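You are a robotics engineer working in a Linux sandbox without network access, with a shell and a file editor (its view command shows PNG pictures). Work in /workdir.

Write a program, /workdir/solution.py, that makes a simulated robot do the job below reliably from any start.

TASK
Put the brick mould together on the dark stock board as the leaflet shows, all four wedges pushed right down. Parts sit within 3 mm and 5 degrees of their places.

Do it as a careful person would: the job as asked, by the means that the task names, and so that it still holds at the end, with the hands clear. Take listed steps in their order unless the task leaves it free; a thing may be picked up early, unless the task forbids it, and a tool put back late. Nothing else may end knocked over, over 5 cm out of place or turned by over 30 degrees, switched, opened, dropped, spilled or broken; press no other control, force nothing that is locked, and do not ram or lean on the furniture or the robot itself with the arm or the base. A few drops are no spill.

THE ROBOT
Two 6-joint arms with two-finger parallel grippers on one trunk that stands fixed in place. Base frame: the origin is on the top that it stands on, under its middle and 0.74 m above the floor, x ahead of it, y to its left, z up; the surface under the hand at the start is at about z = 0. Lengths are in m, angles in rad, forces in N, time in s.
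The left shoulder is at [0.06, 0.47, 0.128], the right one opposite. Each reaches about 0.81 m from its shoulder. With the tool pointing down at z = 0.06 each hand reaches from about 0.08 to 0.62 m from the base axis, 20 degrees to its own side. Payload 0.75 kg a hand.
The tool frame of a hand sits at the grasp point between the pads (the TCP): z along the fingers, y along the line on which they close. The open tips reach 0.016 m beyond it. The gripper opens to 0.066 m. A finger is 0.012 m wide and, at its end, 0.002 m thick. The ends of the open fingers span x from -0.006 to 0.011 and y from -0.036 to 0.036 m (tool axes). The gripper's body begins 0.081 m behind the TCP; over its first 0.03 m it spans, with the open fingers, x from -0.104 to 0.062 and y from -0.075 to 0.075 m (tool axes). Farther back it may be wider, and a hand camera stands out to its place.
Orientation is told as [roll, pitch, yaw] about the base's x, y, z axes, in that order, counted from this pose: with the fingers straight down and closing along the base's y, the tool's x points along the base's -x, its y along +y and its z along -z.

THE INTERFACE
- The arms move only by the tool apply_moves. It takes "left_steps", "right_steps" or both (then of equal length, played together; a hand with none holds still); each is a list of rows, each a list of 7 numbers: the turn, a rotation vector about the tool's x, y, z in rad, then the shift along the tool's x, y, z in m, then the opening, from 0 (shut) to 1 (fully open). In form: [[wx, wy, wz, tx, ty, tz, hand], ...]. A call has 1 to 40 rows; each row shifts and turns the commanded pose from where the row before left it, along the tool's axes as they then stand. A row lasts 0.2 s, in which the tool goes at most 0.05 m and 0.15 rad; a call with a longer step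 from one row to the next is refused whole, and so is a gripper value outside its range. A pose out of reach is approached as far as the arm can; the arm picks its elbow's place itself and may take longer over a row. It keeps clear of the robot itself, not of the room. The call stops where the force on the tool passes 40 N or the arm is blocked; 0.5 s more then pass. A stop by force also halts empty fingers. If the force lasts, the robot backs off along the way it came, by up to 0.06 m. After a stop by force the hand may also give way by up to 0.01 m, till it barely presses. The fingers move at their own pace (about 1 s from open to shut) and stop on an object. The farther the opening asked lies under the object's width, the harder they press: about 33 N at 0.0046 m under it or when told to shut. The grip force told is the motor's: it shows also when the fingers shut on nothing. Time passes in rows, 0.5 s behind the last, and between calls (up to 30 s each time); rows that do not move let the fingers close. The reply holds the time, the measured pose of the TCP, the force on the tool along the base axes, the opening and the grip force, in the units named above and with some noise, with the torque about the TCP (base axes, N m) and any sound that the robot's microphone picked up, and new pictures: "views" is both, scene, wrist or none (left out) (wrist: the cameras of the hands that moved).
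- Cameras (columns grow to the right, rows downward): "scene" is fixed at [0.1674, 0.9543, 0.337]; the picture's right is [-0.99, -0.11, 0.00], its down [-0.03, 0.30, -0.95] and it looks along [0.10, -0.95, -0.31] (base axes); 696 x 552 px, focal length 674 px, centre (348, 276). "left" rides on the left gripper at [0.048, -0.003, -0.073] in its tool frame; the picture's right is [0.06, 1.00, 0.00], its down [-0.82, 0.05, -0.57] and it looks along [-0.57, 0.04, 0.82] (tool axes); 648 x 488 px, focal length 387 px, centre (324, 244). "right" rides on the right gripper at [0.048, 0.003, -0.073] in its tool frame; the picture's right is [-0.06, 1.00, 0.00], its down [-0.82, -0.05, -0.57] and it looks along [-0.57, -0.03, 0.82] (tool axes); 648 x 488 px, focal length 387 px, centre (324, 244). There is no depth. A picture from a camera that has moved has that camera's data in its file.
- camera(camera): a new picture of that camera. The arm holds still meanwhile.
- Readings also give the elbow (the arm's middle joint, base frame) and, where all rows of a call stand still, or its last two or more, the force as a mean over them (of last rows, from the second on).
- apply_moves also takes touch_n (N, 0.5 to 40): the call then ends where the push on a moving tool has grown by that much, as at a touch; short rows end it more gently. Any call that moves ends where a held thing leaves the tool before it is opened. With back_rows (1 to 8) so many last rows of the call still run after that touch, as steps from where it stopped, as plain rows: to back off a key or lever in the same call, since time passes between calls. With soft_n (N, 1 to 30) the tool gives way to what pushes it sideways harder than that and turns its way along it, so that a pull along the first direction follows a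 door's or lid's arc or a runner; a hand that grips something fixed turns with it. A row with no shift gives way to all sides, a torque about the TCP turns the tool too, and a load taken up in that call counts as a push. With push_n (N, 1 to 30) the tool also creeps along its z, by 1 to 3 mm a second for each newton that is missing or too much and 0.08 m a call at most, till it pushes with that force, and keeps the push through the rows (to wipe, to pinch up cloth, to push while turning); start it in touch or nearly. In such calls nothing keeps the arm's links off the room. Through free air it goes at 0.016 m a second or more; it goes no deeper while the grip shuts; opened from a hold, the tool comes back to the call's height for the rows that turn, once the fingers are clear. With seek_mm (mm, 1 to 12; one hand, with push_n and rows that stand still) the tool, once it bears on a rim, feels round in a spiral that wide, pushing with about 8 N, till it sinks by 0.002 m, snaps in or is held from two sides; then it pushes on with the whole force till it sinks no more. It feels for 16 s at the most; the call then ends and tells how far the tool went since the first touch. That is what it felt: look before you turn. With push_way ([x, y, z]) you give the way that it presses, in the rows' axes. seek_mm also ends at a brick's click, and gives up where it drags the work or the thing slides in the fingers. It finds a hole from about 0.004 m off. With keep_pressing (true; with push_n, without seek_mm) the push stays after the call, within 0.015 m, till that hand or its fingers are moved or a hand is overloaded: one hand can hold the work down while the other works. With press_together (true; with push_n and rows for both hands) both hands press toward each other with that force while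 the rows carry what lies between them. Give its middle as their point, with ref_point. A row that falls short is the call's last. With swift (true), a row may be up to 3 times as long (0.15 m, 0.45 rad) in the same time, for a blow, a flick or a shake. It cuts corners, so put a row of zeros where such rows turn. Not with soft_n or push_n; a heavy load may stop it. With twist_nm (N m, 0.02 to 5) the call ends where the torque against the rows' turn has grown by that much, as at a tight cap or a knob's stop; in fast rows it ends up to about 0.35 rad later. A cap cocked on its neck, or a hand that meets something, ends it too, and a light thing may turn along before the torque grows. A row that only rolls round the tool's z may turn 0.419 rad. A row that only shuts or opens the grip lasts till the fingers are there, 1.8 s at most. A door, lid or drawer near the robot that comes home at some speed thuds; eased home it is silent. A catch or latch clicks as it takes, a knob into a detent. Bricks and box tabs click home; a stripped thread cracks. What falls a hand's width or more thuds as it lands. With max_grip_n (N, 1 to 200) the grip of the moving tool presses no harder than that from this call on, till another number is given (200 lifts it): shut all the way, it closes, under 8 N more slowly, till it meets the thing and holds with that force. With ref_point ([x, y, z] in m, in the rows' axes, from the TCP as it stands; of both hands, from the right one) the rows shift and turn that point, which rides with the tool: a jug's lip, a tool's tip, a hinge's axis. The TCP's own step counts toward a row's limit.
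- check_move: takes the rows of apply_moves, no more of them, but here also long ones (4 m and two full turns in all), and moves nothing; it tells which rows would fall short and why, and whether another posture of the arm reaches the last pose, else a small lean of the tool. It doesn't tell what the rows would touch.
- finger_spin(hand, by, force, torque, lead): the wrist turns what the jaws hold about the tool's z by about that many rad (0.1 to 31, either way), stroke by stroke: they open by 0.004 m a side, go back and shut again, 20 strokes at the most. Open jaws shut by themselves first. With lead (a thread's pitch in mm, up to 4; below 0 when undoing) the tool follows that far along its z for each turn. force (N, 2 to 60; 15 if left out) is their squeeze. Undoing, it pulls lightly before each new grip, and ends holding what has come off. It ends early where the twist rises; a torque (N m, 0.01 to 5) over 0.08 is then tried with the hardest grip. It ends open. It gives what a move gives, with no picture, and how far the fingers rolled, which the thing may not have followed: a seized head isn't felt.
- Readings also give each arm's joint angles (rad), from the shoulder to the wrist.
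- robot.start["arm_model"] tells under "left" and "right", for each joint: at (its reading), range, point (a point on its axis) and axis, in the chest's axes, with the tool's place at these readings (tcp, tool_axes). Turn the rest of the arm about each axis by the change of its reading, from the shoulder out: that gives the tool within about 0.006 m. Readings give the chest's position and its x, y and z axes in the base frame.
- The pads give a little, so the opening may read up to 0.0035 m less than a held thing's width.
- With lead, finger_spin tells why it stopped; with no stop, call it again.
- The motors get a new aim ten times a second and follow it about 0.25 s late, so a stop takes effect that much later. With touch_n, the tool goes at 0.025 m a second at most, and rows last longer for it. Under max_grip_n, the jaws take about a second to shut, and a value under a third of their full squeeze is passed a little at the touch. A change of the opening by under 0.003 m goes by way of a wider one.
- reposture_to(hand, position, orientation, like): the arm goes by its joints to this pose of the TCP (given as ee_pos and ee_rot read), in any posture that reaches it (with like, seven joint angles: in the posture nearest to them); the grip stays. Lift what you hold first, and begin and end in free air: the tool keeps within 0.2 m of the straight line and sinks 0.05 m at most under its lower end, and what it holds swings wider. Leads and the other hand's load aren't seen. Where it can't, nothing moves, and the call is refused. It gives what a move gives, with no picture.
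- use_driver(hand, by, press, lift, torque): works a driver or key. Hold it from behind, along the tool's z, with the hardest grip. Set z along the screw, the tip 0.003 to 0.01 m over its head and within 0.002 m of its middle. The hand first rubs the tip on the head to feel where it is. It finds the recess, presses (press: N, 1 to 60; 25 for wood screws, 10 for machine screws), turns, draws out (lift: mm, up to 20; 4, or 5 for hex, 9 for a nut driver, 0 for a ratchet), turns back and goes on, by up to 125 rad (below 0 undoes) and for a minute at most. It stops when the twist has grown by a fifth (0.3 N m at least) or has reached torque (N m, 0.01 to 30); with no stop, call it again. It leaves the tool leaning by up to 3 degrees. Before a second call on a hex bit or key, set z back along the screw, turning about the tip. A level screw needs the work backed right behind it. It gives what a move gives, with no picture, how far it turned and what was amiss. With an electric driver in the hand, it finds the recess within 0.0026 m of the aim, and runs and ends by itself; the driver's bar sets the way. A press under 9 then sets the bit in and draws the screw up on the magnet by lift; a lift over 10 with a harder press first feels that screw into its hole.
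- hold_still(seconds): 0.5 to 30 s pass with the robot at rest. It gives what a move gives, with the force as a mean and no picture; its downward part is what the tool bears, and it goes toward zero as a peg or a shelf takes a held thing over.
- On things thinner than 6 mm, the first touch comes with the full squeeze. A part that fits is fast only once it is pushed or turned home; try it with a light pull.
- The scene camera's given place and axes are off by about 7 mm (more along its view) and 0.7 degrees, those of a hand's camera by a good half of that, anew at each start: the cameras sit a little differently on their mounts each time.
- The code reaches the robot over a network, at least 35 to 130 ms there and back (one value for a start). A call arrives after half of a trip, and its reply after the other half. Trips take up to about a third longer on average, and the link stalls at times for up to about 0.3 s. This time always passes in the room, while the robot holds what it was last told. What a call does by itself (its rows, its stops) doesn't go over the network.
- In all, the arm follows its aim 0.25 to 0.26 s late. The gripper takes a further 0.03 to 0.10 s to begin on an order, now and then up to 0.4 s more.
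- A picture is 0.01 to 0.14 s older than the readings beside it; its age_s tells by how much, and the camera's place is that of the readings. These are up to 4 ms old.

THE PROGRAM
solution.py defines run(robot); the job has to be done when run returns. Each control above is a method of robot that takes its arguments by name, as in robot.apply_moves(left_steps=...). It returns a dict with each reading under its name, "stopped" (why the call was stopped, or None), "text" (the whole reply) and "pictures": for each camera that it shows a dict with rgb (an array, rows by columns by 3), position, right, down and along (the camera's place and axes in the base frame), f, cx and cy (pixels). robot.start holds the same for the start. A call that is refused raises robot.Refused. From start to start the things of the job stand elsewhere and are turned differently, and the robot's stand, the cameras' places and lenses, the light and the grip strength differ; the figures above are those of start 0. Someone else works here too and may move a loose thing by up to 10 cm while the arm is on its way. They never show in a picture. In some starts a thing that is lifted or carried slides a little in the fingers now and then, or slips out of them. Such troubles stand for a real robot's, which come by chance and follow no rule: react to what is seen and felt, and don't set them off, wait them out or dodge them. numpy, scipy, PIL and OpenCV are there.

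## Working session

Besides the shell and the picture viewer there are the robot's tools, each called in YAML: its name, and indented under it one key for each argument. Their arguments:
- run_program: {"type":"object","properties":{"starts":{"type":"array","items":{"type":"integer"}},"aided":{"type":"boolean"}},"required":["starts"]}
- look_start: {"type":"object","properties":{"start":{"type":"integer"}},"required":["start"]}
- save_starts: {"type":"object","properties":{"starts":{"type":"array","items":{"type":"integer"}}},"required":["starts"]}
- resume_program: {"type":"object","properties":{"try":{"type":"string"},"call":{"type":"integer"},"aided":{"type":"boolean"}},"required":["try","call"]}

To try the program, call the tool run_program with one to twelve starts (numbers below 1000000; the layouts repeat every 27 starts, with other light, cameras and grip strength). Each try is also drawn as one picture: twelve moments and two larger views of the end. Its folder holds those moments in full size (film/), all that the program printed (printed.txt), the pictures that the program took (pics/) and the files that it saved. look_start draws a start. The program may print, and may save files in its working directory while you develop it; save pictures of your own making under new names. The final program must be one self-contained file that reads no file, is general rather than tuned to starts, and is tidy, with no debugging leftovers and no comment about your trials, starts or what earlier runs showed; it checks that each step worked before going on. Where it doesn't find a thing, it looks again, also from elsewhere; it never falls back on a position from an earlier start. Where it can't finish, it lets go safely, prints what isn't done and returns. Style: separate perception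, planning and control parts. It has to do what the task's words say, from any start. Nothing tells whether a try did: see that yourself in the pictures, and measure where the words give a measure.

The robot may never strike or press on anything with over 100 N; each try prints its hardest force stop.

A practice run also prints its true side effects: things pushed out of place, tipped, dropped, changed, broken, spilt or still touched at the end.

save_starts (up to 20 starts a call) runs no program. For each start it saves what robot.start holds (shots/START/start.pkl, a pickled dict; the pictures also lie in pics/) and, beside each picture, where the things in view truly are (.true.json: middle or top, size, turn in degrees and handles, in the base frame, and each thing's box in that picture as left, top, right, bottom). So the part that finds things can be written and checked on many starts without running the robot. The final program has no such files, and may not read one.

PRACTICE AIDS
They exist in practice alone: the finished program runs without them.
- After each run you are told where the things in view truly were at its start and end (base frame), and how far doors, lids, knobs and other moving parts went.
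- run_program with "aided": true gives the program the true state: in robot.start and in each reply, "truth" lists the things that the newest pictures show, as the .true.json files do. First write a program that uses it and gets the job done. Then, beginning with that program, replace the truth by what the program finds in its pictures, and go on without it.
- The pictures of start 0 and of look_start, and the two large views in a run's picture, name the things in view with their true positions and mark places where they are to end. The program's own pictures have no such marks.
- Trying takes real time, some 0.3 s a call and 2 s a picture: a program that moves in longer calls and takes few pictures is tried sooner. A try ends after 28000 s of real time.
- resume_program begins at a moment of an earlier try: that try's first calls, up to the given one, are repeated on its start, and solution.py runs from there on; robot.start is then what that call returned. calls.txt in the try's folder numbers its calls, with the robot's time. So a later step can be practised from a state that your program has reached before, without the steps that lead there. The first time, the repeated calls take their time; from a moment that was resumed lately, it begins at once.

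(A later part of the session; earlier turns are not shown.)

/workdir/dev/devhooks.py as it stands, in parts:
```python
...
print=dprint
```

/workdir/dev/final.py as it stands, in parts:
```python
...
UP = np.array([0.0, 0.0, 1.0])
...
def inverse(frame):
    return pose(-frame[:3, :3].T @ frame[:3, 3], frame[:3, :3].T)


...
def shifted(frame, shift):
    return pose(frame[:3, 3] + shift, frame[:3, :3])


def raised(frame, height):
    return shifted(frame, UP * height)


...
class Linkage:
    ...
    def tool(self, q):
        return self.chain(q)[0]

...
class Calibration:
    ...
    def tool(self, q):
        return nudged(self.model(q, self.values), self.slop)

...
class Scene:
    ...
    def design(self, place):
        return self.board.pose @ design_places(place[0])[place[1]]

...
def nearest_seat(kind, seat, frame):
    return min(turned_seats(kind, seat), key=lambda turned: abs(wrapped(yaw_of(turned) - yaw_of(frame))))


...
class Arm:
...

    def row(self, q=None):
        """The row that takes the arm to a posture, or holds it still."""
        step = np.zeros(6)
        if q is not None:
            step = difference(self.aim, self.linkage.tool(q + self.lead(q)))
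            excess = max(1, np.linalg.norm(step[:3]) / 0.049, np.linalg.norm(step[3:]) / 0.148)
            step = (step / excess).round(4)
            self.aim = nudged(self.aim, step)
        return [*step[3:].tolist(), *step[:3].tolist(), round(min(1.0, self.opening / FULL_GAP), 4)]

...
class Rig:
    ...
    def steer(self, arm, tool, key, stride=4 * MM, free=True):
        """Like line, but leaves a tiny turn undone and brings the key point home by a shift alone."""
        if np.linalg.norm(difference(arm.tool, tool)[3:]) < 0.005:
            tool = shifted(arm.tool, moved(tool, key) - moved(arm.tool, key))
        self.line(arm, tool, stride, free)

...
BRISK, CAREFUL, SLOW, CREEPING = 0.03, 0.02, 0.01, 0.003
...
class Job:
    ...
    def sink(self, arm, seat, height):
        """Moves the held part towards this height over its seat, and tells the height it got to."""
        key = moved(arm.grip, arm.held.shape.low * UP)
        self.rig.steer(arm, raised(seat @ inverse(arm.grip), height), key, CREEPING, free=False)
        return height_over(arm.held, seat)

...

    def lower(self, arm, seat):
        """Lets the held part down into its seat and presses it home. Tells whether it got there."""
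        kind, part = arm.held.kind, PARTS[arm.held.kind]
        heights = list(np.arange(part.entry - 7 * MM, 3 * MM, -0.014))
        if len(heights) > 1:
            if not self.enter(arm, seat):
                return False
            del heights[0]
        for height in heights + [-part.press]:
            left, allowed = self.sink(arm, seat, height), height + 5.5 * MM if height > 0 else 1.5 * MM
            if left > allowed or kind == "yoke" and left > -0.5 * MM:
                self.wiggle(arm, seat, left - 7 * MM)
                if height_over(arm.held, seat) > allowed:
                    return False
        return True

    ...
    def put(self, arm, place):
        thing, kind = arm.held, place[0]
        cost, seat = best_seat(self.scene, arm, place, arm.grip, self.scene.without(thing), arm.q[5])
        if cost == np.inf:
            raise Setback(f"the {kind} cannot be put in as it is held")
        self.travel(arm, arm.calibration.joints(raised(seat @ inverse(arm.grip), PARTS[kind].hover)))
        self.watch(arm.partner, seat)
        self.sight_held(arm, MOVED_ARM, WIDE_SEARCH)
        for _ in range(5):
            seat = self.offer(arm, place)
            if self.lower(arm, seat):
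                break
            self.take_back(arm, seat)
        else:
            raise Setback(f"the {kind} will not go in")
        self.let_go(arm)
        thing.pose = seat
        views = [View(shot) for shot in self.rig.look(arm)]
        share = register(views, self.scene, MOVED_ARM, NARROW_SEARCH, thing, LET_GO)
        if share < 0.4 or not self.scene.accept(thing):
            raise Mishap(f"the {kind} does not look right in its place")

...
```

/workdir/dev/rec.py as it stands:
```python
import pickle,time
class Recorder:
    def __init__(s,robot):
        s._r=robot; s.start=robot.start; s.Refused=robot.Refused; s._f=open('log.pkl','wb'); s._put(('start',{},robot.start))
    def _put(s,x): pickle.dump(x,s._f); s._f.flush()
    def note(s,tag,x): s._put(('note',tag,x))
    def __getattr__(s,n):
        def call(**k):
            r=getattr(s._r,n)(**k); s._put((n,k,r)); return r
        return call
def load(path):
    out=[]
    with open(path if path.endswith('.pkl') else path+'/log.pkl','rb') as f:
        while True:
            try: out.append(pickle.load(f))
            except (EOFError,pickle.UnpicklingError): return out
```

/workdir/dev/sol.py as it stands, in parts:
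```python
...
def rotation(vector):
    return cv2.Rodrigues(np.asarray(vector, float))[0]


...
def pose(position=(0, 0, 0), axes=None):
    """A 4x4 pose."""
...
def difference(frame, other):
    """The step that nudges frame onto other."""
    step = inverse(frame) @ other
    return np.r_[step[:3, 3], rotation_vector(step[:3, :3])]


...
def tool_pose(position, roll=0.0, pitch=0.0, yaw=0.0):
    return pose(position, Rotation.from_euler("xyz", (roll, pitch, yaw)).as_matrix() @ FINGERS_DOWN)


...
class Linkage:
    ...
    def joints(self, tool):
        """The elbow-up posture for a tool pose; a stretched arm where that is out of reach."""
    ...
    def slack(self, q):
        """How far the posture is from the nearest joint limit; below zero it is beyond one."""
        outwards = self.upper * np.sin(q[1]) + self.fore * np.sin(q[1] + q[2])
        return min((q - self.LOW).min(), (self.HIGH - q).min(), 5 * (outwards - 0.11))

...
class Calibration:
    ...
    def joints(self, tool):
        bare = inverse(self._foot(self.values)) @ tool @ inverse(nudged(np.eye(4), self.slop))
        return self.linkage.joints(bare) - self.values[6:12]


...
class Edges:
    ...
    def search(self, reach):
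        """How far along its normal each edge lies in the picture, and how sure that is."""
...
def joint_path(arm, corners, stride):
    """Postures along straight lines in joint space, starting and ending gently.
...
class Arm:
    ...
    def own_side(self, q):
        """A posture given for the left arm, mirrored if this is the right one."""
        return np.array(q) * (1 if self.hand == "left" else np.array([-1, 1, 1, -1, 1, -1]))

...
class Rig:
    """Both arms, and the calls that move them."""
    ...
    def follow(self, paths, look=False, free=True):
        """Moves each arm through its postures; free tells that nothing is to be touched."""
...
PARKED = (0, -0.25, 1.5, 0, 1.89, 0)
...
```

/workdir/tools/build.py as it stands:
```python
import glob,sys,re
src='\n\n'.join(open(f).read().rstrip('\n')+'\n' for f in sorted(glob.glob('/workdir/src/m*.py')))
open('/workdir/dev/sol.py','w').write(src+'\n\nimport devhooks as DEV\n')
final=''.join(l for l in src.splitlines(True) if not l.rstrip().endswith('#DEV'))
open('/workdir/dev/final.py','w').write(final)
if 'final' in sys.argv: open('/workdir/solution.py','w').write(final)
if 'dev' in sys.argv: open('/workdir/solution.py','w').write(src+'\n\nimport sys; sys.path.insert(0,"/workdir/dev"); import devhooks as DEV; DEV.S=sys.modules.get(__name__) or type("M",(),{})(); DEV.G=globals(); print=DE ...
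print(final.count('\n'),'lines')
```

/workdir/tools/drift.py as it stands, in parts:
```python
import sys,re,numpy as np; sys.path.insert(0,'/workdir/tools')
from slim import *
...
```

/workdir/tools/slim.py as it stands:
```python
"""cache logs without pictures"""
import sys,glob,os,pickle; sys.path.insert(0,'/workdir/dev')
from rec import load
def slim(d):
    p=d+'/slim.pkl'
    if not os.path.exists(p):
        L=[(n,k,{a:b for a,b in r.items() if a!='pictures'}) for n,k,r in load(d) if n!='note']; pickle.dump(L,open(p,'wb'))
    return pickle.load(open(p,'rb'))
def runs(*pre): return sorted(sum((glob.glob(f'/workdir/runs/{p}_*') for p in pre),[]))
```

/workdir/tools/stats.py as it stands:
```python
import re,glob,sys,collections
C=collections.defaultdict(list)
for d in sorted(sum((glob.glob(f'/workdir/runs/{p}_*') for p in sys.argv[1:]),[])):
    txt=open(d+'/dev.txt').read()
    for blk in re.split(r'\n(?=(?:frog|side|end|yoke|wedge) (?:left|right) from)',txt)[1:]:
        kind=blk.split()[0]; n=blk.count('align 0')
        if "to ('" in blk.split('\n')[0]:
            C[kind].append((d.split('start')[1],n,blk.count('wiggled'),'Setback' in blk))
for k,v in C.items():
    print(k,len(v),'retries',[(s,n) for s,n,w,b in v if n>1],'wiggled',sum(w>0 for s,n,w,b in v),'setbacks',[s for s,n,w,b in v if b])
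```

```bash
cd /workdir && export OMP_NUM_THREADS=1 OPENBLAS_NUM_THREADS=1 && sed -E 's/ slop \[[^]]*\]//; s/ +/ /g' runs/026_start105/dev.txt | awk '/^(frog|yoke) /{p=1} /^(side|end|wedge|survey) /{p=0} p' | grep -v "sight\|grasp\|lookout" | cut -c1-140; echo; for d in runs/026_*; do awk '/^yoke /{p=1} /^(side|end|wedge|survey|frog) /{p=0} p' $d/dev.txt | grep "lower\|wiggled" | sed -E 's/ +/ /g; s/\[.*//' | tr '\n' ';'; echo; done
```

```text
frog left from [ 0.221 -0.066 0.01 ] to ('frog', 0) lean 20 cost 1.4 t 30 call 8 cpu 66
 held #18 0.96 moved [-0.3 -1.7 -1.9 8. 6.2 -4.1] grip [ 0.2 -0. -0.2 4. -3.9 -1.3]
 held #21 0.96/0.89 moved [ 0.2 1.4 2.4 -7.1 -3.7 0.1] grip [-0.1 0. 0. -0.2 1.6 0.1]
 held #23 0.96/0.85 moved [-0.1 0.2 -0.3 0.3 -0.4 0. ] grip [-0. -0. 0. -0.3 0.4 -0.4]
 align 0 miss 1.6 dz 2.1
 align 1 miss 1.2 dz -0.8
 align 2 miss 1.6 dz 0.7
 align 3 miss 1.0 dz 1.9
 lower 4 at 5.0 miss 1.0 [ 1.8 -1.2 11.8]
 lower -4 at 4.6 miss 1.3 [-1. 5.4 18.5]
 wiggled at 4.0 miss 1.6 [-10.3 11.6 7. ]
 held #32 0.93/0.90 moved [ 1.1 -0. -3.5 2.6 -7.9 9.1] grip [ 2.1 -0. -3.3 -0.2 10.1 8.3]
 held #34 0.93/0.86 moved [ 0. -0.1 -0.3 -0. 0.2 1.2] grip [-0. -0. -0. 0.2 1. 0.1]
 align 0 miss 0.8 dz 2.6
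 align 1 miss 0.9 dz 0.5
 lower 4 at 0.5 miss 1.1 [0.8 0.2 4.1]
 lower -4 at 0.4 miss 1.4 [-0.2 3.8 17.5]
 placed #42 0.97/0.86 moved [-0.7 -1. 0.4 1.7 -1.6 1.1]
yoke left from [0.314 0.494 0.021] to ('yoke', 0) lean 20 cost 1.7 t 469 call 168 cpu 138
 held #179 0.95 moved [-0.6 0.4 0.5 9.9 0.9 5.4] grip [-0.7 -0.1 0.3 7.5 -0.9 8.5]
 held #182 0.93/0.91 moved [-0.8 -0.3 -0.1 -8.1 -1.6 1.8] grip [-0.3 0.1 0.1 -4.4 -0.8 -1.4]
 held #184 0.97/0.86 moved [ 0.4 -0.2 -0.2 -2.8 -0.1 0.6] grip [-0.1 0. 0.1 -2.5 -0.1 -0.5]
 align 0 miss 1.3 dz 2.8
 align 1 miss 0.9 dz -0.3
 align 2 miss 1.3 dz -0.1
 align 3 miss 1.5 dz 1.8
 lower -4 at 2.2 miss 1.4 [ 6.7 -2.5 18.5]
 wiggled at -0.9 miss 0.8 [-9.8 8.9 2.4]
 placed #194 0.98/0.93 moved [ 0.2 -1.5 -0.4 -7.9 0.8 -10. ]
yoke right from [ 0.234 -0.338 0.021] to ('yoke', 1) lean 20 cost 1.9 t 544 call 194 cpu 145
 held #205 0.96 moved [ 0.4 0.1 0.6 2.7 6.2 -7.8] grip [ 0.2 -0. 0.6 5.5 -7.2 -6.5]
 held #209 0.95/0.86 moved [ 0.9 -0.1 -0.3 -9.2 -3.9 1.8] grip [-0.4 0. 0.3 -4.9 0. -0.6]
 held #211 0.95/0.89 moved [ 0.2 -0.8 -0. -1.4 1.3 1.5] grip [ 0. 0. 0. -0.7 -0.4 -0.1]
 align 0 miss 0.9 dz 0.3
 align 1 miss 0.7 dz -0.1
 lower -4 at 5.0 miss 3.6 [ 0.4 1.8 15.7]
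 wiggled at 5.2 miss 2.4 [-7.6 -9.2 3.5]
 held #217 0.94/0.86 moved [ 0.4 0.5 -5.2 9.8 -11.1 4.3] grip [ 1.9 -0. -5.2 5.2 10.9 6.7]
 held #219 0.94/0.82 moved [ 0.3 -0.1 0. 1.8 -1.4 0.6] grip [ 0. -0. -0.1 1.1 0.9 0.5]
 align 0 miss 1.7 dz -0.6
 align 1 miss 0.7 dz -0.2
 lower -4 at -0.3 miss 1.3 [0.7 1.6 8.5]
 wiggled at -0.1 miss 2.0 [-5.3 -9.4 3.4]
 placed #227 0.91/0.92 moved [-1.1 -0.9 -0.2 7.9 -3.7 0.1]

 lower -4 at -0.6 miss 0.5 ; lower -4 at -0.7 miss 0.4 ;
 lower -4 at 2.2 miss 1.4 ; wiggled at -0.9 miss 0.8 ; lower -4 at 5.0 miss 3.6 ; wiggled at 5.2 miss 2.4 ; lower -4 at -0.3 miss 1.3 ; wiggled at -0.1 miss 2.0 ;
 lower -4 at -1.0 miss 0.2 ; lower -4 at -0.2 miss 1.6 ; wiggled at -0.4 miss 2.9 ;
 lower -4 at -0.6 miss 0.4 ; lower -4 at -0.1 miss 2.1 ; wiggled at -0.7 miss 3.4 ;
 lower -4 at -0.5 miss 1.7 ; lower -4 at 2.3 miss 2.4 ; wiggled at -0.2 miss 1.3 ;
 lower -4 at -2.3 miss 0.8 ; lower -4 at -0.2 miss 1.0 ; wiggled at -0.3 miss 2.6 ;
 lower -4 at -0.7 miss 0.6 ; lower -4 at 2.3 miss 1.0 ; wiggled at -0.3 miss 1.5 ;
 lower -4 at -0.8 miss 0.6 ; lower -4 at -0.6 miss 0.8 ;
 lower -4 at -1.4 miss 2.1 ; lower -4 at -0.7 miss 1.5 ;
 lower -4 at -0.2 miss 2.4 ; wiggled at -0.4 miss 3.7 ; lower -4 at -0.7 miss 1.7 ;
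```

```bash
cd /workdir && export OMP_NUM_THREADS=1 OPENBLAS_NUM_THREADS=1 && rm -rf out/src_026 && cp -r src out/src_026 && python3 - <<'E'
import sys; sys.path.insert(0,'/workdir/tools'); from ed import *
sub('m5','''    def row(self, q=None):''','''    def skid(self, depth):
        """How far the soft arm's hand slides outwards when it aims so deep under what it bears on."""
        outwards = (self.tool[:3, 3] - self.linkage.shoulder) * (1, 1, 0)
        return 0.14 * max(0, depth) * outwards / np.linalg.norm(outwards)

    def row(self, q=None):''')
sub('m6','''        self.rig.steer(arm, raised(seat @ inverse(arm.grip), height), key, CREEPING, free=False)
''','''        tool = shifted(seat @ inverse(arm.grip), UP * height - arm.skid(-height))
        self.rig.steer(arm, tool, key, CREEPING, free=False)
''','def lower(self, arm, seat):','def lower(self, arm, place, seat):',
'''            del heights[0]
''','''            del heights[0]
        if kind == "wedge":  # once in its hole, it draws the yoke into line with the board
            seat = nearest_seat(kind, self.scene.design(place), seat)
''','if self.lower(arm, seat):','if self.lower(arm, place, seat):')
E
python3 tools/build.py dev; awk 'length>110{print FILENAME": "FNR": "length}' dev/final.py | wc -l; awk 'length>100' dev/final.py | wc -l; python3 -m pyflakes dev/final.py 2>&1 | head; python3 - <<'E'
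import ast,re,collections
s=open('/workdir/dev/final.py').read(); t=ast.parse(s)
names=[n.name for n in ast.walk(t) if isinstance(n,(ast.FunctionDef,ast.ClassDef))]
names+=[x.id for n in t.body if isinstance(n,ast.Assign) for tg in n.targets for x in ast.walk(tg) if isinstance(x,ast.Name)]
c=collections.Counter(re.findall(r'\w+',s)); print([n for n in names if c[n]<2])
print('no doc:',[n.name for n in ast.walk(t) if isinstance(n,(ast.FunctionDef,ast.ClassDef)) and not ast.get_docstring(n) and n.end_lineno-n.lineno>7])
E
```

```text
1937 lines
11
91
python3.13: No module named pyflakes
[]
no doc: ['board_solids', 'Pinhole', 'Thing', 'Job', '__init__', '_hull', '__init__', '__init__', '_facing', '__init__', '__init__', '__init__', 'send', 'pick', 'put', 'run']
```

run_program:
  starts: [109,117,120,121,126,130,131,133,134]
  aided: true

```text
start 109: the program ran to its end; ended at 848 s after 319 calls; force stops 0; side effects: none; picture: runs/027_start109/film.png
truly, at the start (base frame, m): frog block middle [0.145, 0.086, 0.01], turned 84.0 degrees; mould side middle [0.37, 0.307, 0.041], turned 1.0 degrees; mould end middle [0.198, 0.353, 0.041], turned -89.0 degrees; steel yoke middle [0.09, 0.235, 0.022], turned 89.0 degrees; wedge middle [0.28, 0.403, 0.031], turned 56.0 degrees; wedge middle [0.351, 0.378, 0.031], turned 23.0 degrees; mould side middle [0.281, -0.171, 0.041], turned -179.0 degrees; mould end middle [0.25, -0.24, 0.041], turned -115.0 degrees; steel yoke middle [0.263, -0.361, 0.022], turned -71.0 degrees; wedge middle [0.492, -0.285, 0.031], turned -143.0 degrees; wedge middle [0.497, -0.237, 0.031], turned -168.0 degrees; wedge holder middle [0.41, -0.255, 0.024], turned -90.0 degrees; wedge holder middle [0.41, 0.395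, 0.024], turned -90.0 degrees; leaflet middle [0.622, 0.012, 0.133], turned -86.0 degrees
truly, at the end (base frame, m): frog block middle [0.33, 0.07, 0.042], turned 90.0 degrees; mould side middle [0.394, 0.071, 0.061], turned -90.0 degrees; mould end middle [0.329, 0.193, 0.061], turned -90.0 degrees; steel yoke middle [0.33, 0.228, 0.089], turned 90.0 degrees; wedge middle [0.251, 0.228, 0.092], turned 0.0 degrees; wedge middle [0.409, 0.228, 0.092], turned 1.0 degrees; mould side middle [0.267, 0.071, 0.061], turned 90.0 degrees; mould end middle [0.33, -0.053, 0.061], turned -90.0 degrees; steel yoke middle [0.33, -0.087, 0.089], turned 90.0 degrees; wedge middle [0.251, -0.087, 0.092], turned -90.0 degrees; wedge middle [0.409, -0.088, 0.092], turned -180.0 degrees; wedge holder middle [0.41, 0.395, 0.024], turned -90.0 degrees; wedge holder middle [0.41, -0.255, 0.024], turned -90.0 degrees
Setback: something has been moved [12]
Done: the mould is together. [319]

start 117: the program ran to its end; ended at 732 s after 274 calls; force stops 0; side effects: none; picture: runs/027_start117/film.png
truly, at the start (base frame, m): frog block middle [0.15, -0.129, 0.01], turned 77.0 degrees; mould side middle [0.32, 0.201, 0.041], turned -2.0 degrees; mould end middle [0.269, 0.303, 0.041], turned -96.0 degrees; steel yoke middle [0.24, 0.382, 0.022], turned 114.0 degrees; wedge middle [0.408, 0.437, 0.031], turned -170.0 degrees; wedge middle [0.475, 0.349, 0.031], turned -41.0 degrees; mould side middle [0.282, -0.254, 0.041], turned -178.0 degrees; mould end middle [0.136, -0.308, 0.041], turned -93.0 degrees; steel yoke middle [0.323, -0.447, 0.022], turned -99.0 degrees; wedge middle [0.486, -0.216, 0.031], turned 169.0 degrees; wedge holder middle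 [0.41, -0.355, 0.024], turned -90.0 degrees; wedge holder middle [0.41, 0.295, 0.024], turned -90.0 degrees; leaflet middle [0.641, -0.026, 0.133], turned -92.0 degrees
truly, at the end (base frame, m): frog block middle [0.331, -0.031, 0.042], turned 90.0 degrees; mould side middle [0.266, -0.03, 0.061], turned 90.0 degrees; mould end middle [0.33, 0.093, 0.061], turned -90.0 degrees; steel yoke middle [0.143, 0.364, 0.022], turned 115.0 degrees; wedge middle [0.408, 0.437, 0.031], turned -170.0 degrees; wedge middle [0.475, 0.349, 0.031], turned -41.0 degrees; mould side middle [0.394, -0.03, 0.061], turned -90.0 degrees; mould end middle [0.331, -0.152, 0.061], turned -90.0 degrees; steel yoke middle [0.329, -0.188, 0.089], turned -90.0 degrees; wedge middle [0.486, -0.216, 0.031], turned 169.0 degrees; wedge middle [0.266, -0.325, 0.031], turned 54.0 degrees; wedge holder middle [0.41, -0.355, 0.024], turned -90.0 degrees; wedge holder middle [0.41, 0.295, 0.024], turned -90.0 degrees
Setback: something has been moved [173]
Setback: the fingers met something on their way [188]
Setback: the fingers met something on their way [194]
Setback: the fingers met something on their way [200]
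Setback: the fingers met something on their way [206]
Setback: the fingers met something on their way [212]
Setback: the fingers met something on their way [218]
Setback: the fingers met something on their way [224]
Setback: the fingers met something on their way [230]
Setback: the fingers met something on their way [236]
Setback: the fingers met something on their way [242]
Setback: the fingers met something on their way [248]
Setback: the fingers met something on their way [254]
Setback: the fingers met something on their way [260]
Setback: the fingers met something on their way [266]
Setback: the fingers met something on their way [272]
Not done, still to be put in: yoke, wedge, wedge, wedge, wedge [274]

start 120: the program ran to its end; ended at 962 s after 353 calls; force stops 0; side effects: none; picture: runs/027_start120/film.png
truly, at the start (base frame, m): frog block middle [0.195, -0.03, 0.01], turned -47.0 degrees; mould side middle [0.379, 0.248, 0.041], turned -2.0 degrees; mould end middle [0.266, 0.294, 0.041], turned -85.0 degrees; steel yoke middle [0.267, 0.368, 0.022], turned -81.0 degrees; wedge middle [0.238, 0.459, 0.031], turned -55.0 degrees; wedge middle [0.368, 0.299, 0.031], turned -177.0 degrees; mould side middle [0.385, -0.212, 0.041], turned 178.0 degrees; mould end middle [0.29, -0.271, 0.041], turned -92.0 degrees; steel yoke middle [0.255, -0.323, 0.022], turned 85.0 degrees; wedge middle [0.534, -0.161, 0.031], turned -54.0 degrees; wedge middle [0.407, -0.372, 0.031], turned 31.0 degrees; wedge holder middle [0.46, -0.305, 0.024], turned -90.0 degrees; wedge holder middle [0.46, 0.345, 0.024], turned -90.0 degrees; leaflet middle [0.699, 0.015, 0.133], turned -93.0 degrees
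truly, at the end (base frame, m): frog block middle [0.38, 0.02, 0.042], turned -90.0 degrees; mould side middle [0.443, 0.02, 0.061], turned -90.0 degrees; mould end middle [0.38, 0.143, 0.061], turned -90.0 degrees; steel yoke middle [0.379, 0.178, 0.089], turned 90.0 degrees; wedge middle [0.458, 0.178, 0.092], turned 0.0 degrees; wedge middle [0.3, 0.178, 0.092], turned 180.0 degrees; mould side middle [0.316, 0.019, 0.061], turned 90.0 degrees; mould end middle [0.379, -0.104, 0.061], turned -90.0 degrees; steel yoke middle [0.38, -0.139, 0.089], turned 90.0 degrees; wedge middle [0.46, -0.139, 0.092], turned -1.0 degrees; wedge middle [0.301, -0.139, 0.092], turned 0.0 degrees; wedge holder middle [0.46, 0.345, 0.024], turned -90.0 degrees; wedge holder middle [0.46, -0.305, 0.024], turned -90.0 degrees
Done: the mould is together. [353]

start 121: the program ran to its end; ended at 867 s after 322 calls; force stops 0; side effects: none; picture: runs/027_start121/film.png
truly, at the start (base frame, m): frog block middle [0.085, 0.197, 0.01], turned 114.0 degrees; mould side middle [0.412, 0.261, 0.041], turned 0.0 degrees; mould end middle [0.304, 0.334, 0.041], turned -91.0 degrees; steel yoke middle [0.314, 0.405, 0.022], turned 100.0 degrees; wedge middle [0.589, 0.412, 0.031], turned -50.0 degrees; wedge middle [0.572, 0.324, 0.031], turned 105.0 degrees; mould side middle [0.383, -0.21, 0.041], turned 176.0 degrees; mould end middle [0.255, -0.306, 0.041], turned -105.0 degrees; steel yoke middle [0.35, -0.436, 0.022], turned -2.0 degrees; wedge middle [0.392, -0.302, 0.031], turned -61.0 degrees; wedge middle [0.595, -0.309, 0.031], turned 145.0 degrees; wedge holder middle [0.46, 0.345, 0.024], turned -90.0 degrees; wedge holder middle [0.46, -0.305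, 0.024], turned -90.0 degrees; leaflet middle [0.707, -0.019, 0.133], turned -89.0 degrees
truly, at the end (base frame, m): frog block middle [0.38, 0.02, 0.042], turned -90.0 degrees; mould side middle [0.444, 0.021, 0.061], turned -90.0 degrees; mould end middle [0.38, 0.144, 0.061], turned -90.0 degrees; steel yoke middle [0.38, 0.179, 0.089], turned 90.0 degrees; wedge middle [0.301, 0.179, 0.092], turned -90.0 degrees; wedge middle [0.46, 0.18, 0.092], turned 91.0 degrees; mould side middle [0.316, 0.021, 0.061], turned 90.0 degrees; mould end middle [0.381, -0.102, 0.061], turned -90.0 degrees; steel yoke middle [0.38, -0.138, 0.089], turned 90.0 degrees; wedge middle [0.3, -0.138, 0.092], turned 0.0 degrees; wedge middle [0.459, -0.137, 0.092], turned -179.0 degrees; wedge holder middle [0.46, 0.345, 0.024], turned -90.0 degrees; wedge holder middle [0.46, -0.305, 0.024], turned -90.0 degrees
Done: the mould is together. [322]

start 126: the program ran to its end; ended at 788 s after 304 calls; force stops 0; side effects: none; picture: runs/027_start126/film.png
truly, at the start (base frame, m): frog block middle [0.119, -0.07, 0.01], turned 78.0 degrees; mould side middle [0.312, 0.163, 0.041], turned -3.0 degrees; mould end middle [0.284, 0.26, 0.041], turned -87.0 degrees; steel yoke middle [0.233, 0.324, 0.022], turned -107.0 degrees; wedge middle [0.499, 0.354, 0.031], turned 24.0 degrees; wedge middle [0.395, 0.252, 0.031], turned 156.0 degrees; mould side middle [0.393, -0.324, 0.041], turned -179.0 degrees; mould end middle [0.257, -0.371, 0.041], turned -84.0 degrees; steel yoke middle [0.29, -0.533, 0.022], turned 11.0 degrees; wedge middle [0.37, -0.375, 0.031], turned 106.0 degrees; wedge middle [0.356, -0.447, 0.031], turned -82.0 degrees;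 wedge holder middle [0.46, -0.405, 0.024], turned -90.0 degrees; wedge holder middle [0.46, 0.245, 0.024], turned -90.0 degrees; leaflet middle [0.683, 0.004, 0.133], turned -93.0 degrees
truly, at the end (base frame, m): frog block middle [0.38, -0.081, 0.042], turned 90.0 degrees; mould side middle [0.316, -0.08, 0.061], turned 90.0 degrees; mould end middle [0.379, 0.042, 0.061], turned -90.0 degrees; steel yoke middle [0.379, 0.078, 0.089], turned 90.0 degrees; wedge middle [0.3, 0.077, 0.092], turned 0.0 degrees; wedge middle [0.458, 0.078, 0.092], turned -179.0 degrees; mould side middle [0.443, -0.081, 0.061], turned -90.0 degrees; mould end middle [0.379, -0.203, 0.061], turned -90.0 degrees; steel yoke middle [0.379, -0.239, 0.089], turned 90.0 degrees; wedge middle [0.459, -0.238, 0.092], turned 90.0 degrees; wedge middle [0.301, -0.239, 0.092], turned 0.0 degrees; wedge holder middle [0.46, -0.405, 0.024], turned -90.0 degrees; wedge holder middle [0.46, 0.245, 0.024], turned -90.0 degrees
Done: the mould is together. [304]

start 130: the program ran to its end; ended at 877 s after 321 calls; force stops 0; side effects: none; picture: runs/027_start130/film.png
truly, at the start (base frame, m): frog block middle [0.097, 0.125, 0.01], turned 67.0 degrees; mould side middle [0.319, 0.3, 0.041], turned 4.0 degrees; mould end middle [0.269, 0.377, 0.041], turned -87.0 degrees; steel yoke middle [0.228, 0.493, 0.022], turned -34.0 degrees; wedge middle [0.356, 0.513, 0.031], turned -94.0 degrees; wedge middle [0.366, 0.407, 0.031], turned -110.0 degrees; mould side middle [0.361, -0.155, 0.041], turned -180.0 degrees; mould end middle [0.341, -0.234, 0.041], turned -118.0 degrees; steel yoke middle [0.262, -0.384, 0.022], turned -129.0 degrees; wedge middle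 [0.582, -0.15, 0.031], turned -90.0 degrees; wedge middle [0.45, -0.349, 0.031], turned 168.0 degrees; wedge holder middle [0.46, -0.255, 0.024], turned -90.0 degrees; leaflet middle [0.654, 0.103, 0.133], turned -100.0 degrees; wedge holder middle [0.46, 0.395, 0.024], turned -90.0 degrees
truly, at the end (base frame, m): frog block middle [0.38, 0.069, 0.042], turned 90.0 degrees; mould side middle [0.443, 0.069, 0.061], turned -90.0 degrees; mould end middle [0.38, 0.193, 0.061], turned -90.0 degrees; steel yoke middle [0.379, 0.228, 0.089], turned -90.0 degrees; wedge middle [0.3, 0.228, 0.092], turned 180.0 degrees; wedge middle [0.459, 0.228, 0.092], turned -90.0 degrees; mould side middle [0.317, 0.069, 0.061], turned 90.0 degrees; mould end middle [0.38, -0.053, 0.061], turned -90.0 degrees; steel yoke middle [0.381, -0.088, 0.089], turned 90.0 degrees; wedge middle [0.461, -0.087, 0.092], turned -90.0 degrees; wedge middle [0.302, -0.088, 0.092], turned 180.0 degrees; wedge holder middle [0.46, 0.395, 0.024], turned -90.0 degrees; wedge holder middle [0.46, -0.255, 0.024], turned -90.0 degrees
Done: the mould is together. [321]

start 131: the program ran to its end; ended at 996 s after 352 calls; force stops 0; side effects: none; picture: runs/027_start131/film.png
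truly, at the start (base frame, m): frog block middle [0.153, 0.001, 0.01], turned 50.0 degrees; mould side middle [0.344, 0.295, 0.041], turned 3.0 degrees; mould end middle [0.19, 0.376, 0.041], turned -63.0 degrees; steel yoke middle [0.27, 0.509, 0.022], turned -122.0 degrees; wedge middle [0.534, 0.424, 0.031], turned -91.0 degrees; wedge middle [0.62, 0.363, 0.031], turned 103.0 degrees; mould side middle [0.381, -0.159, 0.041], turned -175.0 degrees; mould end middle [0.283, -0.221, 0.041], turned -92.0 degrees; steel yoke middle [0.231, -0.27, 0.022], turned 87.0 degrees; wedge middle [0.382, -0.253, 0.031], turned -25.0 degrees; wedge middle [0.455, -0.342, 0.031], turned -14.0 degrees; wedge holder middle [0.46, -0.255, 0.024], turned -90.0 degrees; wedge holder middle [0.46, 0.395, 0.024], turned -90.0 degrees; leaflet middle [0.69, 0.08, 0.133], turned -90.0 degrees
truly, at the end (base frame, m): frog block middle [0.38, 0.069, 0.042], turned 90.0 degrees; mould side middle [0.443, 0.07, 0.061], turned -90.0 degrees; mould end middle [0.38, 0.193, 0.061], turned 90.0 degrees; steel yoke middle [0.381, 0.228, 0.089], turned 90.0 degrees; wedge middle [0.301, 0.229, 0.092], turned -90.0 degrees; wedge middle [0.46, 0.228, 0.092], turned 90.0 degrees; mould side middle [0.316, 0.07, 0.061], turned 90.0 degrees; mould end middle [0.38, -0.053, 0.061], turned -89.0 degrees; steel yoke middle [0.38, -0.089, 0.089], turned 90.0 degrees; wedge middle [0.459, -0.088, 0.092], turned 0.0 degrees; wedge middle [0.3, -0.089, 0.092], turned 0.0 degrees; wedge holder middle [0.46, 0.395, 0.024], turned -90.0 degrees; wedge holder middle [0.46, -0.255, 0.024], turned -90.0 degrees
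Setback: something has been moved [12]
Setback: stopped in row 8 (right hand): the held thing left the tool; the commanded pose is now the measured one [176]
Done: the mould is together. [352]

start 133: the program ran to its end; ended at 845 s after 313 calls; force stops 0; side effects: none; picture: runs/027_start133/film.png
truly, at the start (base frame, m): frog block middle [0.137, 0.016, 0.01], turned -54.0 degrees; mould side middle [0.351, 0.197, 0.041], turned 1.0 degrees; mould end middle [0.298, 0.269, 0.041], turned -70.0 degrees; steel yoke middle [0.414, 0.463, 0.022], turned 80.0 degrees; wedge middle [0.374, 0.37, 0.031], turned 127.0 degrees; wedge middle [0.555, 0.227, 0.031], turned -161.0 degrees; mould side middle [0.354, -0.262, 0.041], turned 178.0 degrees; mould end middle [0.295, -0.362, 0.041], turned -101.0 degrees; steel yoke middle [0.127, -0.212, 0.022], turned 170.0 degrees; wedge middle [0.545, -0.383, 0.031], turned -63.0 degrees; wedge middle [0.59, -0.395, 0.031], turned 149.0 degrees; wedge holder middle [0.46, 0.295, 0.024], turned -90.0 degrees; wedge holder middle [0.46, -0.355, 0.024], turned -90.0 degrees; leaflet middle [0.707, -0.107, 0.133], turned -89.0 degrees
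truly, at the end (base frame, m): mould side middle [0.316, -0.031, 0.061], turned 90.0 degrees; mould end middle [0.38, 0.093, 0.061], turned -90.0 degrees; steel yoke middle [0.381, 0.128, 0.089], turned -90.0 degrees; wedge middle [0.301, 0.128, 0.092], turned 90.0 degrees; wedge middle [0.46, 0.128, 0.092], turned -180.0 degrees; mould side middle [0.443, -0.029, 0.061], turned -90.0 degrees; mould end middle [0.38, -0.153, 0.061], turned -90.0 degrees; steel yoke middle [0.38, -0.188, 0.089], turned -90.0 degrees; wedge middle [0.301, -0.188, 0.092], turned -1.0 degrees; wedge middle [0.46, -0.188, 0.092], turned 179.0 degrees; wedge holder middle [0.46, -0.355, 0.024], turned -90.0 degrees; wedge holder middle [0.46, 0.295, 0.024], turned -90.0 degrees
Done: the mould is together. [313]

start 134: the program ran to its end; ended at 884 s after 327 calls; force stops 0; side effects: none; picture: runs/027_start134/film.png
truly, at the start (base frame, m): frog block middle [0.19, 0.032, 0.01], turned -76.0 degrees; mould side middle [0.383, 0.191, 0.041], turned 1.0 degrees; mould end middle [0.244, 0.27, 0.041], turned -55.0 degrees; steel yoke middle [0.425, 0.438, 0.022], turned 48.0 degrees; wedge middle [0.638, 0.227, 0.031], turned 0.0 degrees; wedge middle [0.53, 0.243, 0.031], turned 76.0 degrees; mould side middle [0.367, -0.269, 0.041], turned 177.0 degrees; mould end middle [0.216, -0.328, 0.041], turned -89.0 degrees; steel yoke middle [0.273, -0.453, 0.022], turned 24.0 degrees; wedge middle [0.36, -0.349, 0.031], turned -152.0 degrees; wedge middle [0.467, -0.459, 0.031], turned -89.0 degrees; wedge holder middle [0.46, -0.355, 0.024], turned -90.0 degrees; wedge holder middle [0.46, 0.295, 0.024], turned -90.0 degrees; leaflet middle [0.684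, -0.023, 0.133], turned -87.0 degrees
truly, at the end (base frame, m): frog block middle [0.38, -0.029, 0.042], turned -90.0 degrees; mould side middle [0.317, -0.029, 0.061], turned 90.0 degrees; mould end middle [0.381, 0.094, 0.061], turned -90.0 degrees; steel yoke middle [0.38, 0.129, 0.089], turned -90.0 degrees; wedge middle [0.459, 0.128, 0.092], turned -90.0 degrees; wedge middle [0.301, 0.129, 0.092], turned 0.0 degrees; mould side middle [0.444, -0.029, 0.061], turned -90.0 degrees; mould end middle [0.381, -0.152, 0.061], turned -90.0 degrees; steel yoke middle [0.381, -0.188, 0.089], turned 90.0 degrees; wedge middle [0.461, -0.188, 0.092], turned -90.0 degrees; wedge middle [0.301, -0.188, 0.092], turned 0.0 degrees; wedge holder middle [0.46, -0.355, 0.024], turned -90.0 degrees; wedge holder middle [0.46, 0.295, 0.024], turned -90.0 degrees
Done: the mould is together. [327]
```

```bash
cd /workdir && export OMP_NUM_THREADS=1 OPENBLAS_NUM_THREADS=1 && python3 tools/stats.py 027; python3 tools/offs.py 027 | sed 's/.*max/max/' | tr '\n' ' '; echo; sed -E 's/ slop \[[^]]*\]//; s/ +/ /g' runs/027_start117/dev.txt | tail -68 | grep -v sight | cut -c1-150 | head -40; python3 - <<'E'
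import sys,numpy as np; sys.path.insert(0,'/workdir/tools')
from slim import *
L=slim('/workdir/runs/027_start117')
for i in list(range(182,196))+[200,206,212,218]:
    r=L[i][2]; print(i,len(L[i][1].get('left_steps',[])),r['left_ee_pos'],r['left_ee_rot'],r['left_joint angles'],r['left_ft_force'])
print(L[188][2]['text'][:900])
E
```

```text
frog 11 retries [('134', 2)] wiggled 1 setbacks ['109', '131']
side 18 retries [('120', 2), ('121', 2), ('131', 2)] wiggled 5 setbacks []
end 18 retries [] wiggled 0 setbacks []
yoke 21 retries [] wiggled 9 setbacks ['117', '117', '117', '131']
wedge 32 retries [] wiggled 0 setbacks []
max 1.6 max 1.4 max 1.6 max 1.6 max 1.6 max 2.1 max 1.1 max 1.1 max 1.6 
yoke left from [0.24 0.385 0.021] to ('yoke', 0) lean 20 cost 2.0 t 452 call 168 cpu 91
Setback: something has been moved
survey 500 call 183 cpu 108 {} leaflet [array([ 0.644, -0.026])] board [ 0.33 -0.029]
 holder(0.411,-0.354,0.024) holder(0.410,0.296,0.024) wedge(0.475,0.350,0.031) wedge(0.267,-0.324,0.031) wedge(0.408,0.438,0.031) wedge(0.486,-0.215,0
yoke left from [0.143 0.365 0.022] to ('yoke', 0) lean 50 cost 6.6 t 500 call 183 cpu 114
Setback: the fingers met something on their way
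yoke left from [0.143 0.366 0.022] to ('yoke', 0) lean 50 cost 7.6 t 534 call 189 cpu 120
Setback: the fingers met something on their way
yoke left from [0.143 0.365 0.021] to [0.15 0.28 0. ] lean 50 cost 7.0 t 549 call 195 cpu 122
Setback: the fingers met something on their way
yoke left from [0.143 0.366 0.021] to [0.15 0.28 0. ] lean 50 cost 7.2 t 563 call 201 cpu 125
Setback: the fingers met something on their way
yoke left from [0.143 0.366 0.021] to [0.15 0.28 0. ] lean 50 cost 7.4 t 577 call 207 cpu 128
Setback: the fingers met something on their way
yoke left from [0.143 0.366 0.021] to [0.15 0.28 0. ] lean 50 cost 7.7 t 591 call 213 cpu 131
Setback: the fingers met something on their way
yoke left from [0.144 0.366 0.021] to [0.15 0.28 0. ] lean 50 cost 7.9 t 605 call 219 cpu 133
Setback: the fingers met something on their way
yoke left from [0.143 0.366 0.021] to [0.15 0.28 0. ] lean 50 cost 8.2 t 619 call 225 cpu 136
Setback: the fingers met something on their way
yoke left from [0.143 0.366 0.021] to [0.15 0.28 0. ] lean 50 cost 8.4 t 632 call 231 cpu 138
Setback: the fingers met something on their way
yoke left from [0.143 0.366 0.021] to [0.15 0.28 0. ] lean 50 cost 8.7 t 646 call 237 cpu 141
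Setback: the fingers met something on their way
yoke left from [0.143 0.366 0.021] to [0.15 0.28 0. ] lean 50 cost 8.9 t 660 call 243 cpu 144
Setback: the fingers met something on their way
yoke left from [0.143 0.366 0.021] to [0.15 0.28 0. ] lean 50 cost 9.2 t 674 call 249 cpu 146
Setback: the fingers met something on their way
yoke left from [0.143 0.366 0.021] to [0.15 0.28 0. ] lean 50 cost 9.4 t 687 call 255 cpu 149
Setback: the fingers met something on their way
yoke left from [0.143 0.366 0.021] to [0.15 0.28 0. ] lean 50 cost 9.7 t 701 call 261 cpu 151
Setback: the fingers met something on their way
yoke left from [0.143 0.366 0.021] to [0.15 0.28 0. ] lean 50 cost 9.9 t 715 call 267 cpu 154
Setback: the fingers met something on their way
Not done, still to be put in: yoke, wedge, wedge, wedge, wedge
end 732 call 274 cpu 154
182 20 [0.4997, 0.4525, 0.3606] [-0.122, 0.11, 2.205] [0.035, 0.351, 0.0, 0.623, 0.01, 2.002, 2.25] [-8.9, -0.4, -7.4]
183 20 [0.2707, 0.4727, 0.3187] [0.002, 0.004, 0.005] [-0.012, -0.44, 0.0, 1.691, -0.002, 1.892, -0.007] [5.5, 1.2, 4.9]
184 14 [0.2093, 0.3857, 0.0922] [-0.085, 0.874, 0.379] [0.042, 0.028, 0.0, 2.304, 0.401, 1.613, 0.305] [1.5, 1.0, 3.0]
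185 1 [0.2091, 0.3856, 0.092] [-0.085, 0.876, 0.381] [0.042, 0.028, 0.0, 2.304, 0.401, 1.613, 0.305] [1.0, 0.2, 2.9]
186 5 [0.1794, 0.3725, 0.0603] [-0.079, 0.878, 0.418] [0.084, 0.04, 0.0, 2.447, 0.456, 1.452, 0.29] [0.6, 0.1, 3.2]
187 1 [0.179, 0.3724, 0.0601] [-0.077, 0.878, 0.419] [0.084, 0.04, 0.0, 2.449, 0.456, 1.45, 0.29] [1.9, 1.3, 2.9]
188 5 [0.1735, 0.3695, 0.0546] [-0.073, 0.874, 0.413] [0.103, 0.042, 0.0, 2.47, 0.463, 1.422, 0.288] [0.7, 0.0, 2.4]
189 14 [0.1804, 0.3729, 0.1916] [-0.117, 0.887, 0.361] [0.08, -0.26, 0.0, 2.229, 0.483, 1.932, 0.487] [0.7, -0.7, -4.2]
190 7 [0.2123, 0.3876, 0.0936] [-0.1, 0.876, 0.394] [0.019, 0.026, 0.0, 2.3, 0.41, 1.616, 0.302] [0.9, -0.6, 2.4]
191 1 [0.2122, 0.3876, 0.0934] [-0.1, 0.876, 0.394] [0.019, 0.026, 0.0, 2.3, 0.41, 1.616, 0.302] [0.9, -0.5, 2.1]
192 5 [0.1811, 0.3752, 0.0641] [-0.075, 0.865, 0.424] [0.073, 0.019, 0.0, 2.443, 0.447, 1.464, 0.298] [1.1, 1.1, 3.0]
193 1 [0.1808, 0.375, 0.0639] [-0.077, 0.866, 0.426] [0.073, 0.019, 0.0, 2.445, 0.447, 1.463, 0.298] [0.8, 1.4, 4.2]
194 6 [0.175, 0.372, 0.0598] [-0.075, 0.867, 0.428] [0.087, 0.019, 0.0, 2.468, 0.459, 1.438, 0.295] [2.5, 1.1, 3.4]
195 13 [0.191, 0.3721, 0.2009] [-0.154, 0.899, 0.331] [0.07, -0.232, 0.0, 2.18, 0.501, 1.962, 0.48] [0.3, -1.5, -4.3]
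200 9 [0.1734, 0.3672, 0.0609] [-0.105, 0.869, 0.391] [0.103, 0.016, 0.0, 2.471, 0.475, 1.438, 0.283] [1.9, -0.2, 2.4]
206 9 [0.1746, 0.3673, 0.0609] [-0.101, 0.867, 0.392] [0.106, 0.019, 0.0, 2.466, 0.473, 1.438, 0.284] [1.1, 0.3, 2.5]
212 9 [0.1744, 0.3677, 0.0614] [-0.108, 0.866, 0.384] [0.105, 0.016, 0.0, 2.466, 0.471, 1.442, 0.279] [0.7, 0.9, 2.7]
218 9 [0.1733, 0.3672, 0.0609] [-0.098, 0.874, 0.395] [0.106, 0.021, 0.0, 2.468, 0.473, 1.443, 0.286] [2.2, 1.3, 2.7]
t: 530.4
left_ee_pos: [0.1735, 0.3695, 0.0546]
left_ee_rot: [-0.073, 0.874, 0.413]
left_ft_force: [0.7, 0.0, 2.4]
left_moment: [0.0, 0.16, -0.05]
left_finger_gap: 0.04
left_grip_force: 0.1
left_joint angles: [0.103, 0.042, 0.0, 2.47, 0.463, 1.422, 0.288]
left_elbow: [0.132, 0.4629, 0.425]
left hand out of reach, approached as far as the arm can: row 3 (row 3: the arm would meet the robot's body; short by 0.005 m and 0.0 rad)
right_ee_pos: [0.268, -0.4723, 0.3192]
right_ee_rot: [0.004, -0.003, 0.002]
right_ft_force: [1.0, -0.6, 1.4]
right_moment: [-0.02, 0.0, -0.04]
right_finger_gap: 0.0657
right_grip_force: 0.1
right_joint angles: [-0.014, -0.45, 0.0, 1.7, 0.003, 1.89, -0.016]
right_elbow: [-0.0169, -0.4691, 0.424]
left joints allow a turn about the tool's z of: [2.967, -2.618]
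chest position: [-0.0001, -0.0001, 0.1279]
chest axes: [[1.0, 0.0, 0.0], [0.0, 1.0, 0.0], [0.0, 0.0, 1.0]]
```

View /workdir/runs/027_start117/film.png

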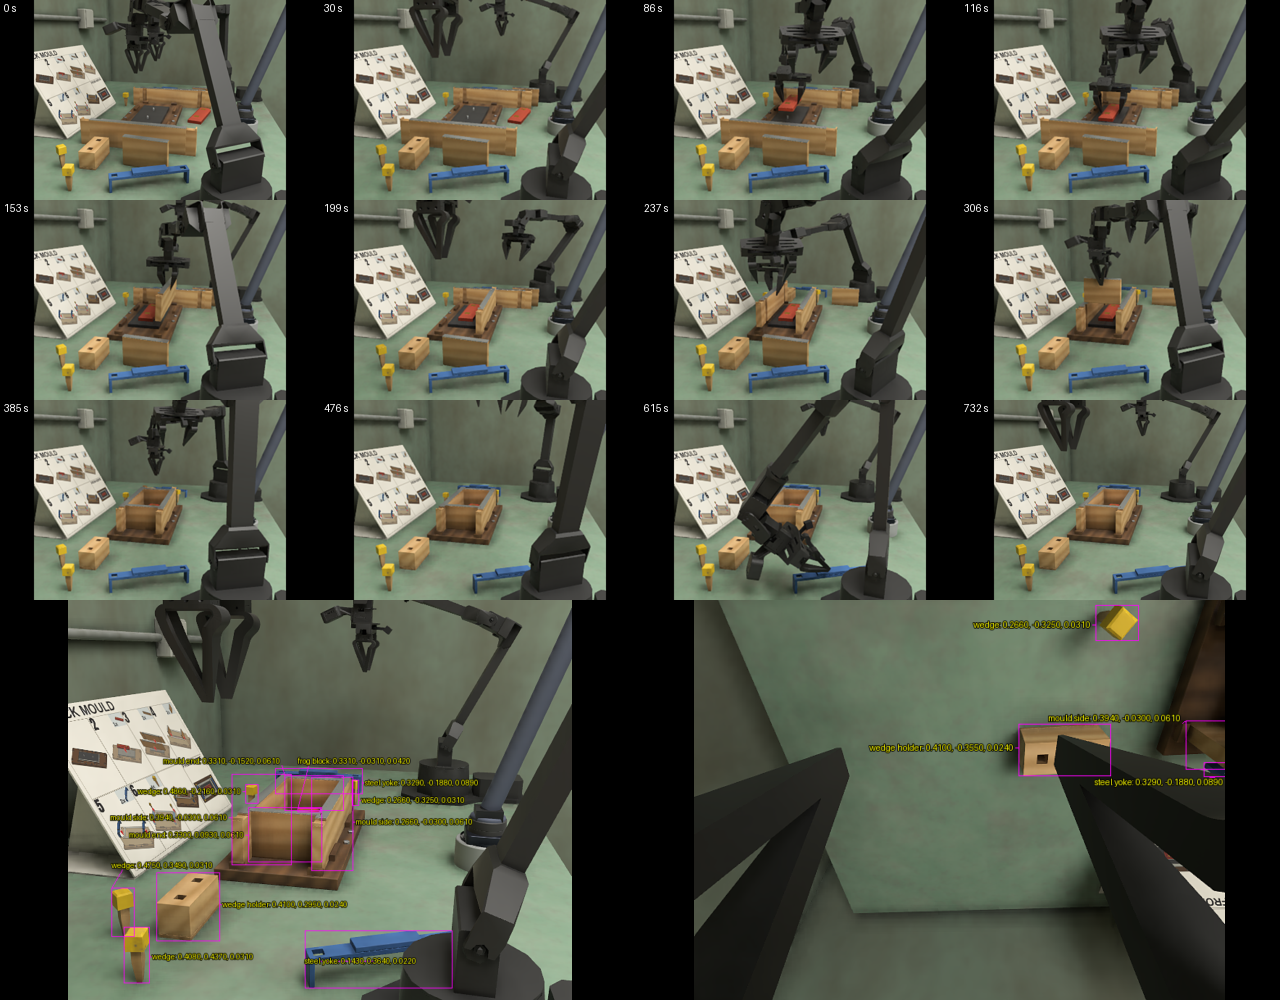

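```bash
cd /workdir && export OMP_NUM_THREADS=1 OPENBLAS_NUM_THREADS=1 && python3 - <<'E'
import sys,re,numpy as np,os; sys.path.insert(0,'/workdir/tools')
from slim import *
import collections
why=collections.Counter()
for d in runs('018','019','020','021','022','023','026','027'):
    if not os.path.exists(d+'/dev.txt'): continue
    txt=open(d+'/dev.txt').read(); L=slim(d)
    for i,(n,k,r) in enumerate(L):
        for m in re.findall(r'out of reach[^\n]*?: ([a-z][^;:()]*);',r.get('text','')): why[d[-12:],m]+=1
    blks=re.split(r'\n(?=(?:frog|side|end|yoke|wedge) (?:left|right) from)',txt)[1:]
    for a,b in zip(blks,blks[1:]):
        if 'has been moved' in a:
            f=lambda s:np.array(re.search(r'from \[([^]]*)\]',s).group(1).split(),float)
            if np.linalg.norm(f(a)-f(b))>.01: print(d[-12:],a.split()[:2],f(a)[:2],'->',b.split()[0],f(b)[:2],np.linalg.norm(f(a)-f(b)).round(3),re.findall(r'sight #\d+ (\S+)',a))
print(why)
E
cat > out/probe.py <<'E'
import sys,pickle,re; sys.path.insert(0,'/workdir/dev')
import numpy as np
from sol import *
def run(robot):
    rig=Rig(robot); arm=rig.arms[0]
    rig.follow({a: joint_path(a,[a.q,a.own_side(PARKED)],0.04) for a in rig.arms})
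    rng=np.random.default_rng(0); out=[]; S=arm.linkage.shoulder
    while len(out)<420:
        az=rng.uniform(-1.7,0.9); z=rng.uniform(.015,.07); lean=rng.uniform(-.3,1.2); yaw=az+rng.uniform(-1.6,1.6); flip=rng.random()<.3
        way=np.array([np.cos(az),np.sin(az),0])
        def T(r,dz=0): return tool_pose(S*(1,1,0)+way*r+UP*(z+dz),pitch=lean,yaw=yaw)@pose(axes=rotation((0,0,np.pi*flip)))
        rs=np.arange(.30,.085,-.006)
        tools=[T(.3,.2),T(.3)]+[T(r) for r in rs[1:]]
        if min(arm.linkage.slack(arm.linkage.joints(t)) for t in tools[:12])<0.02: continue
        rows=[]; aim=arm.aim
        for t in tools:
            st=difference(aim,t); rows.append([*st[3:].tolist(),*st[:3].tolist(),.6]); aim=t
        try: r=robot.check_move(left_steps=rows)
        except robot.Refused as e: print(e); continue
        out.append((tools,r['text']))
    pickle.dump((robot.start['arm_model'],robot.start['chest position'],out),open('probe.pkl','wb'))
E
cp out/probe.py solution.py
```

```text
/019_start48 ['frog', 'right'] [ 0.112 -0.141] -> frog [ 0.181 -0.212] 0.099 ['0.97', '0.00']
/020_start43 ['frog', 'right'] [ 0.18  -0.156] -> frog [ 0.141 -0.194] 0.054 ['0.98', '0.01']
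/020_start75 ['side', 'left'] [0.36  0.098] -> side [0.551 0.318] 0.291 ['0.98', '0.99', '0.88']
/021_start32 ['frog', 'right'] [0.138 0.066] -> side [0.308 0.196] 0.216 ['0.96', '0.00']
/021_start34 ['end', 'right'] [ 0.308 -0.455] -> end [ 0.31  -0.399] 0.056 ['0.98', '0.98', '0.45']
/021_start46 ['frog', 'left'] [0.17  0.122] -> frog [0.101 0.106] 0.071 ['0.97', '0.00']
/023_start32 ['yoke', 'left'] [0.218 0.421] -> yoke [0.281 0.411] 0.064 ['0.98', '0.00']
/023_start75 ['frog', 'right'] [ 0.112 -0.141] -> frog [ 0.135 -0.206] 0.069 ['0.95', '0.00']
027_start109 ['frog', 'left'] [0.146 0.086] -> frog [0.087 0.076] 0.06 ['0.95', '0.00']
027_start117 ['yoke', 'left'] [0.24  0.385] -> yoke [0.143 0.365] 0.099 ['0.97', '0.00']
027_start131 ['frog', 'left'] [ 0.157 -0.001] -> frog [ 0.098 -0.064] 0.086 ['0.98', '0.01']
Counter({('027_start117', "the arm would meet the robot's body"): 2})
```

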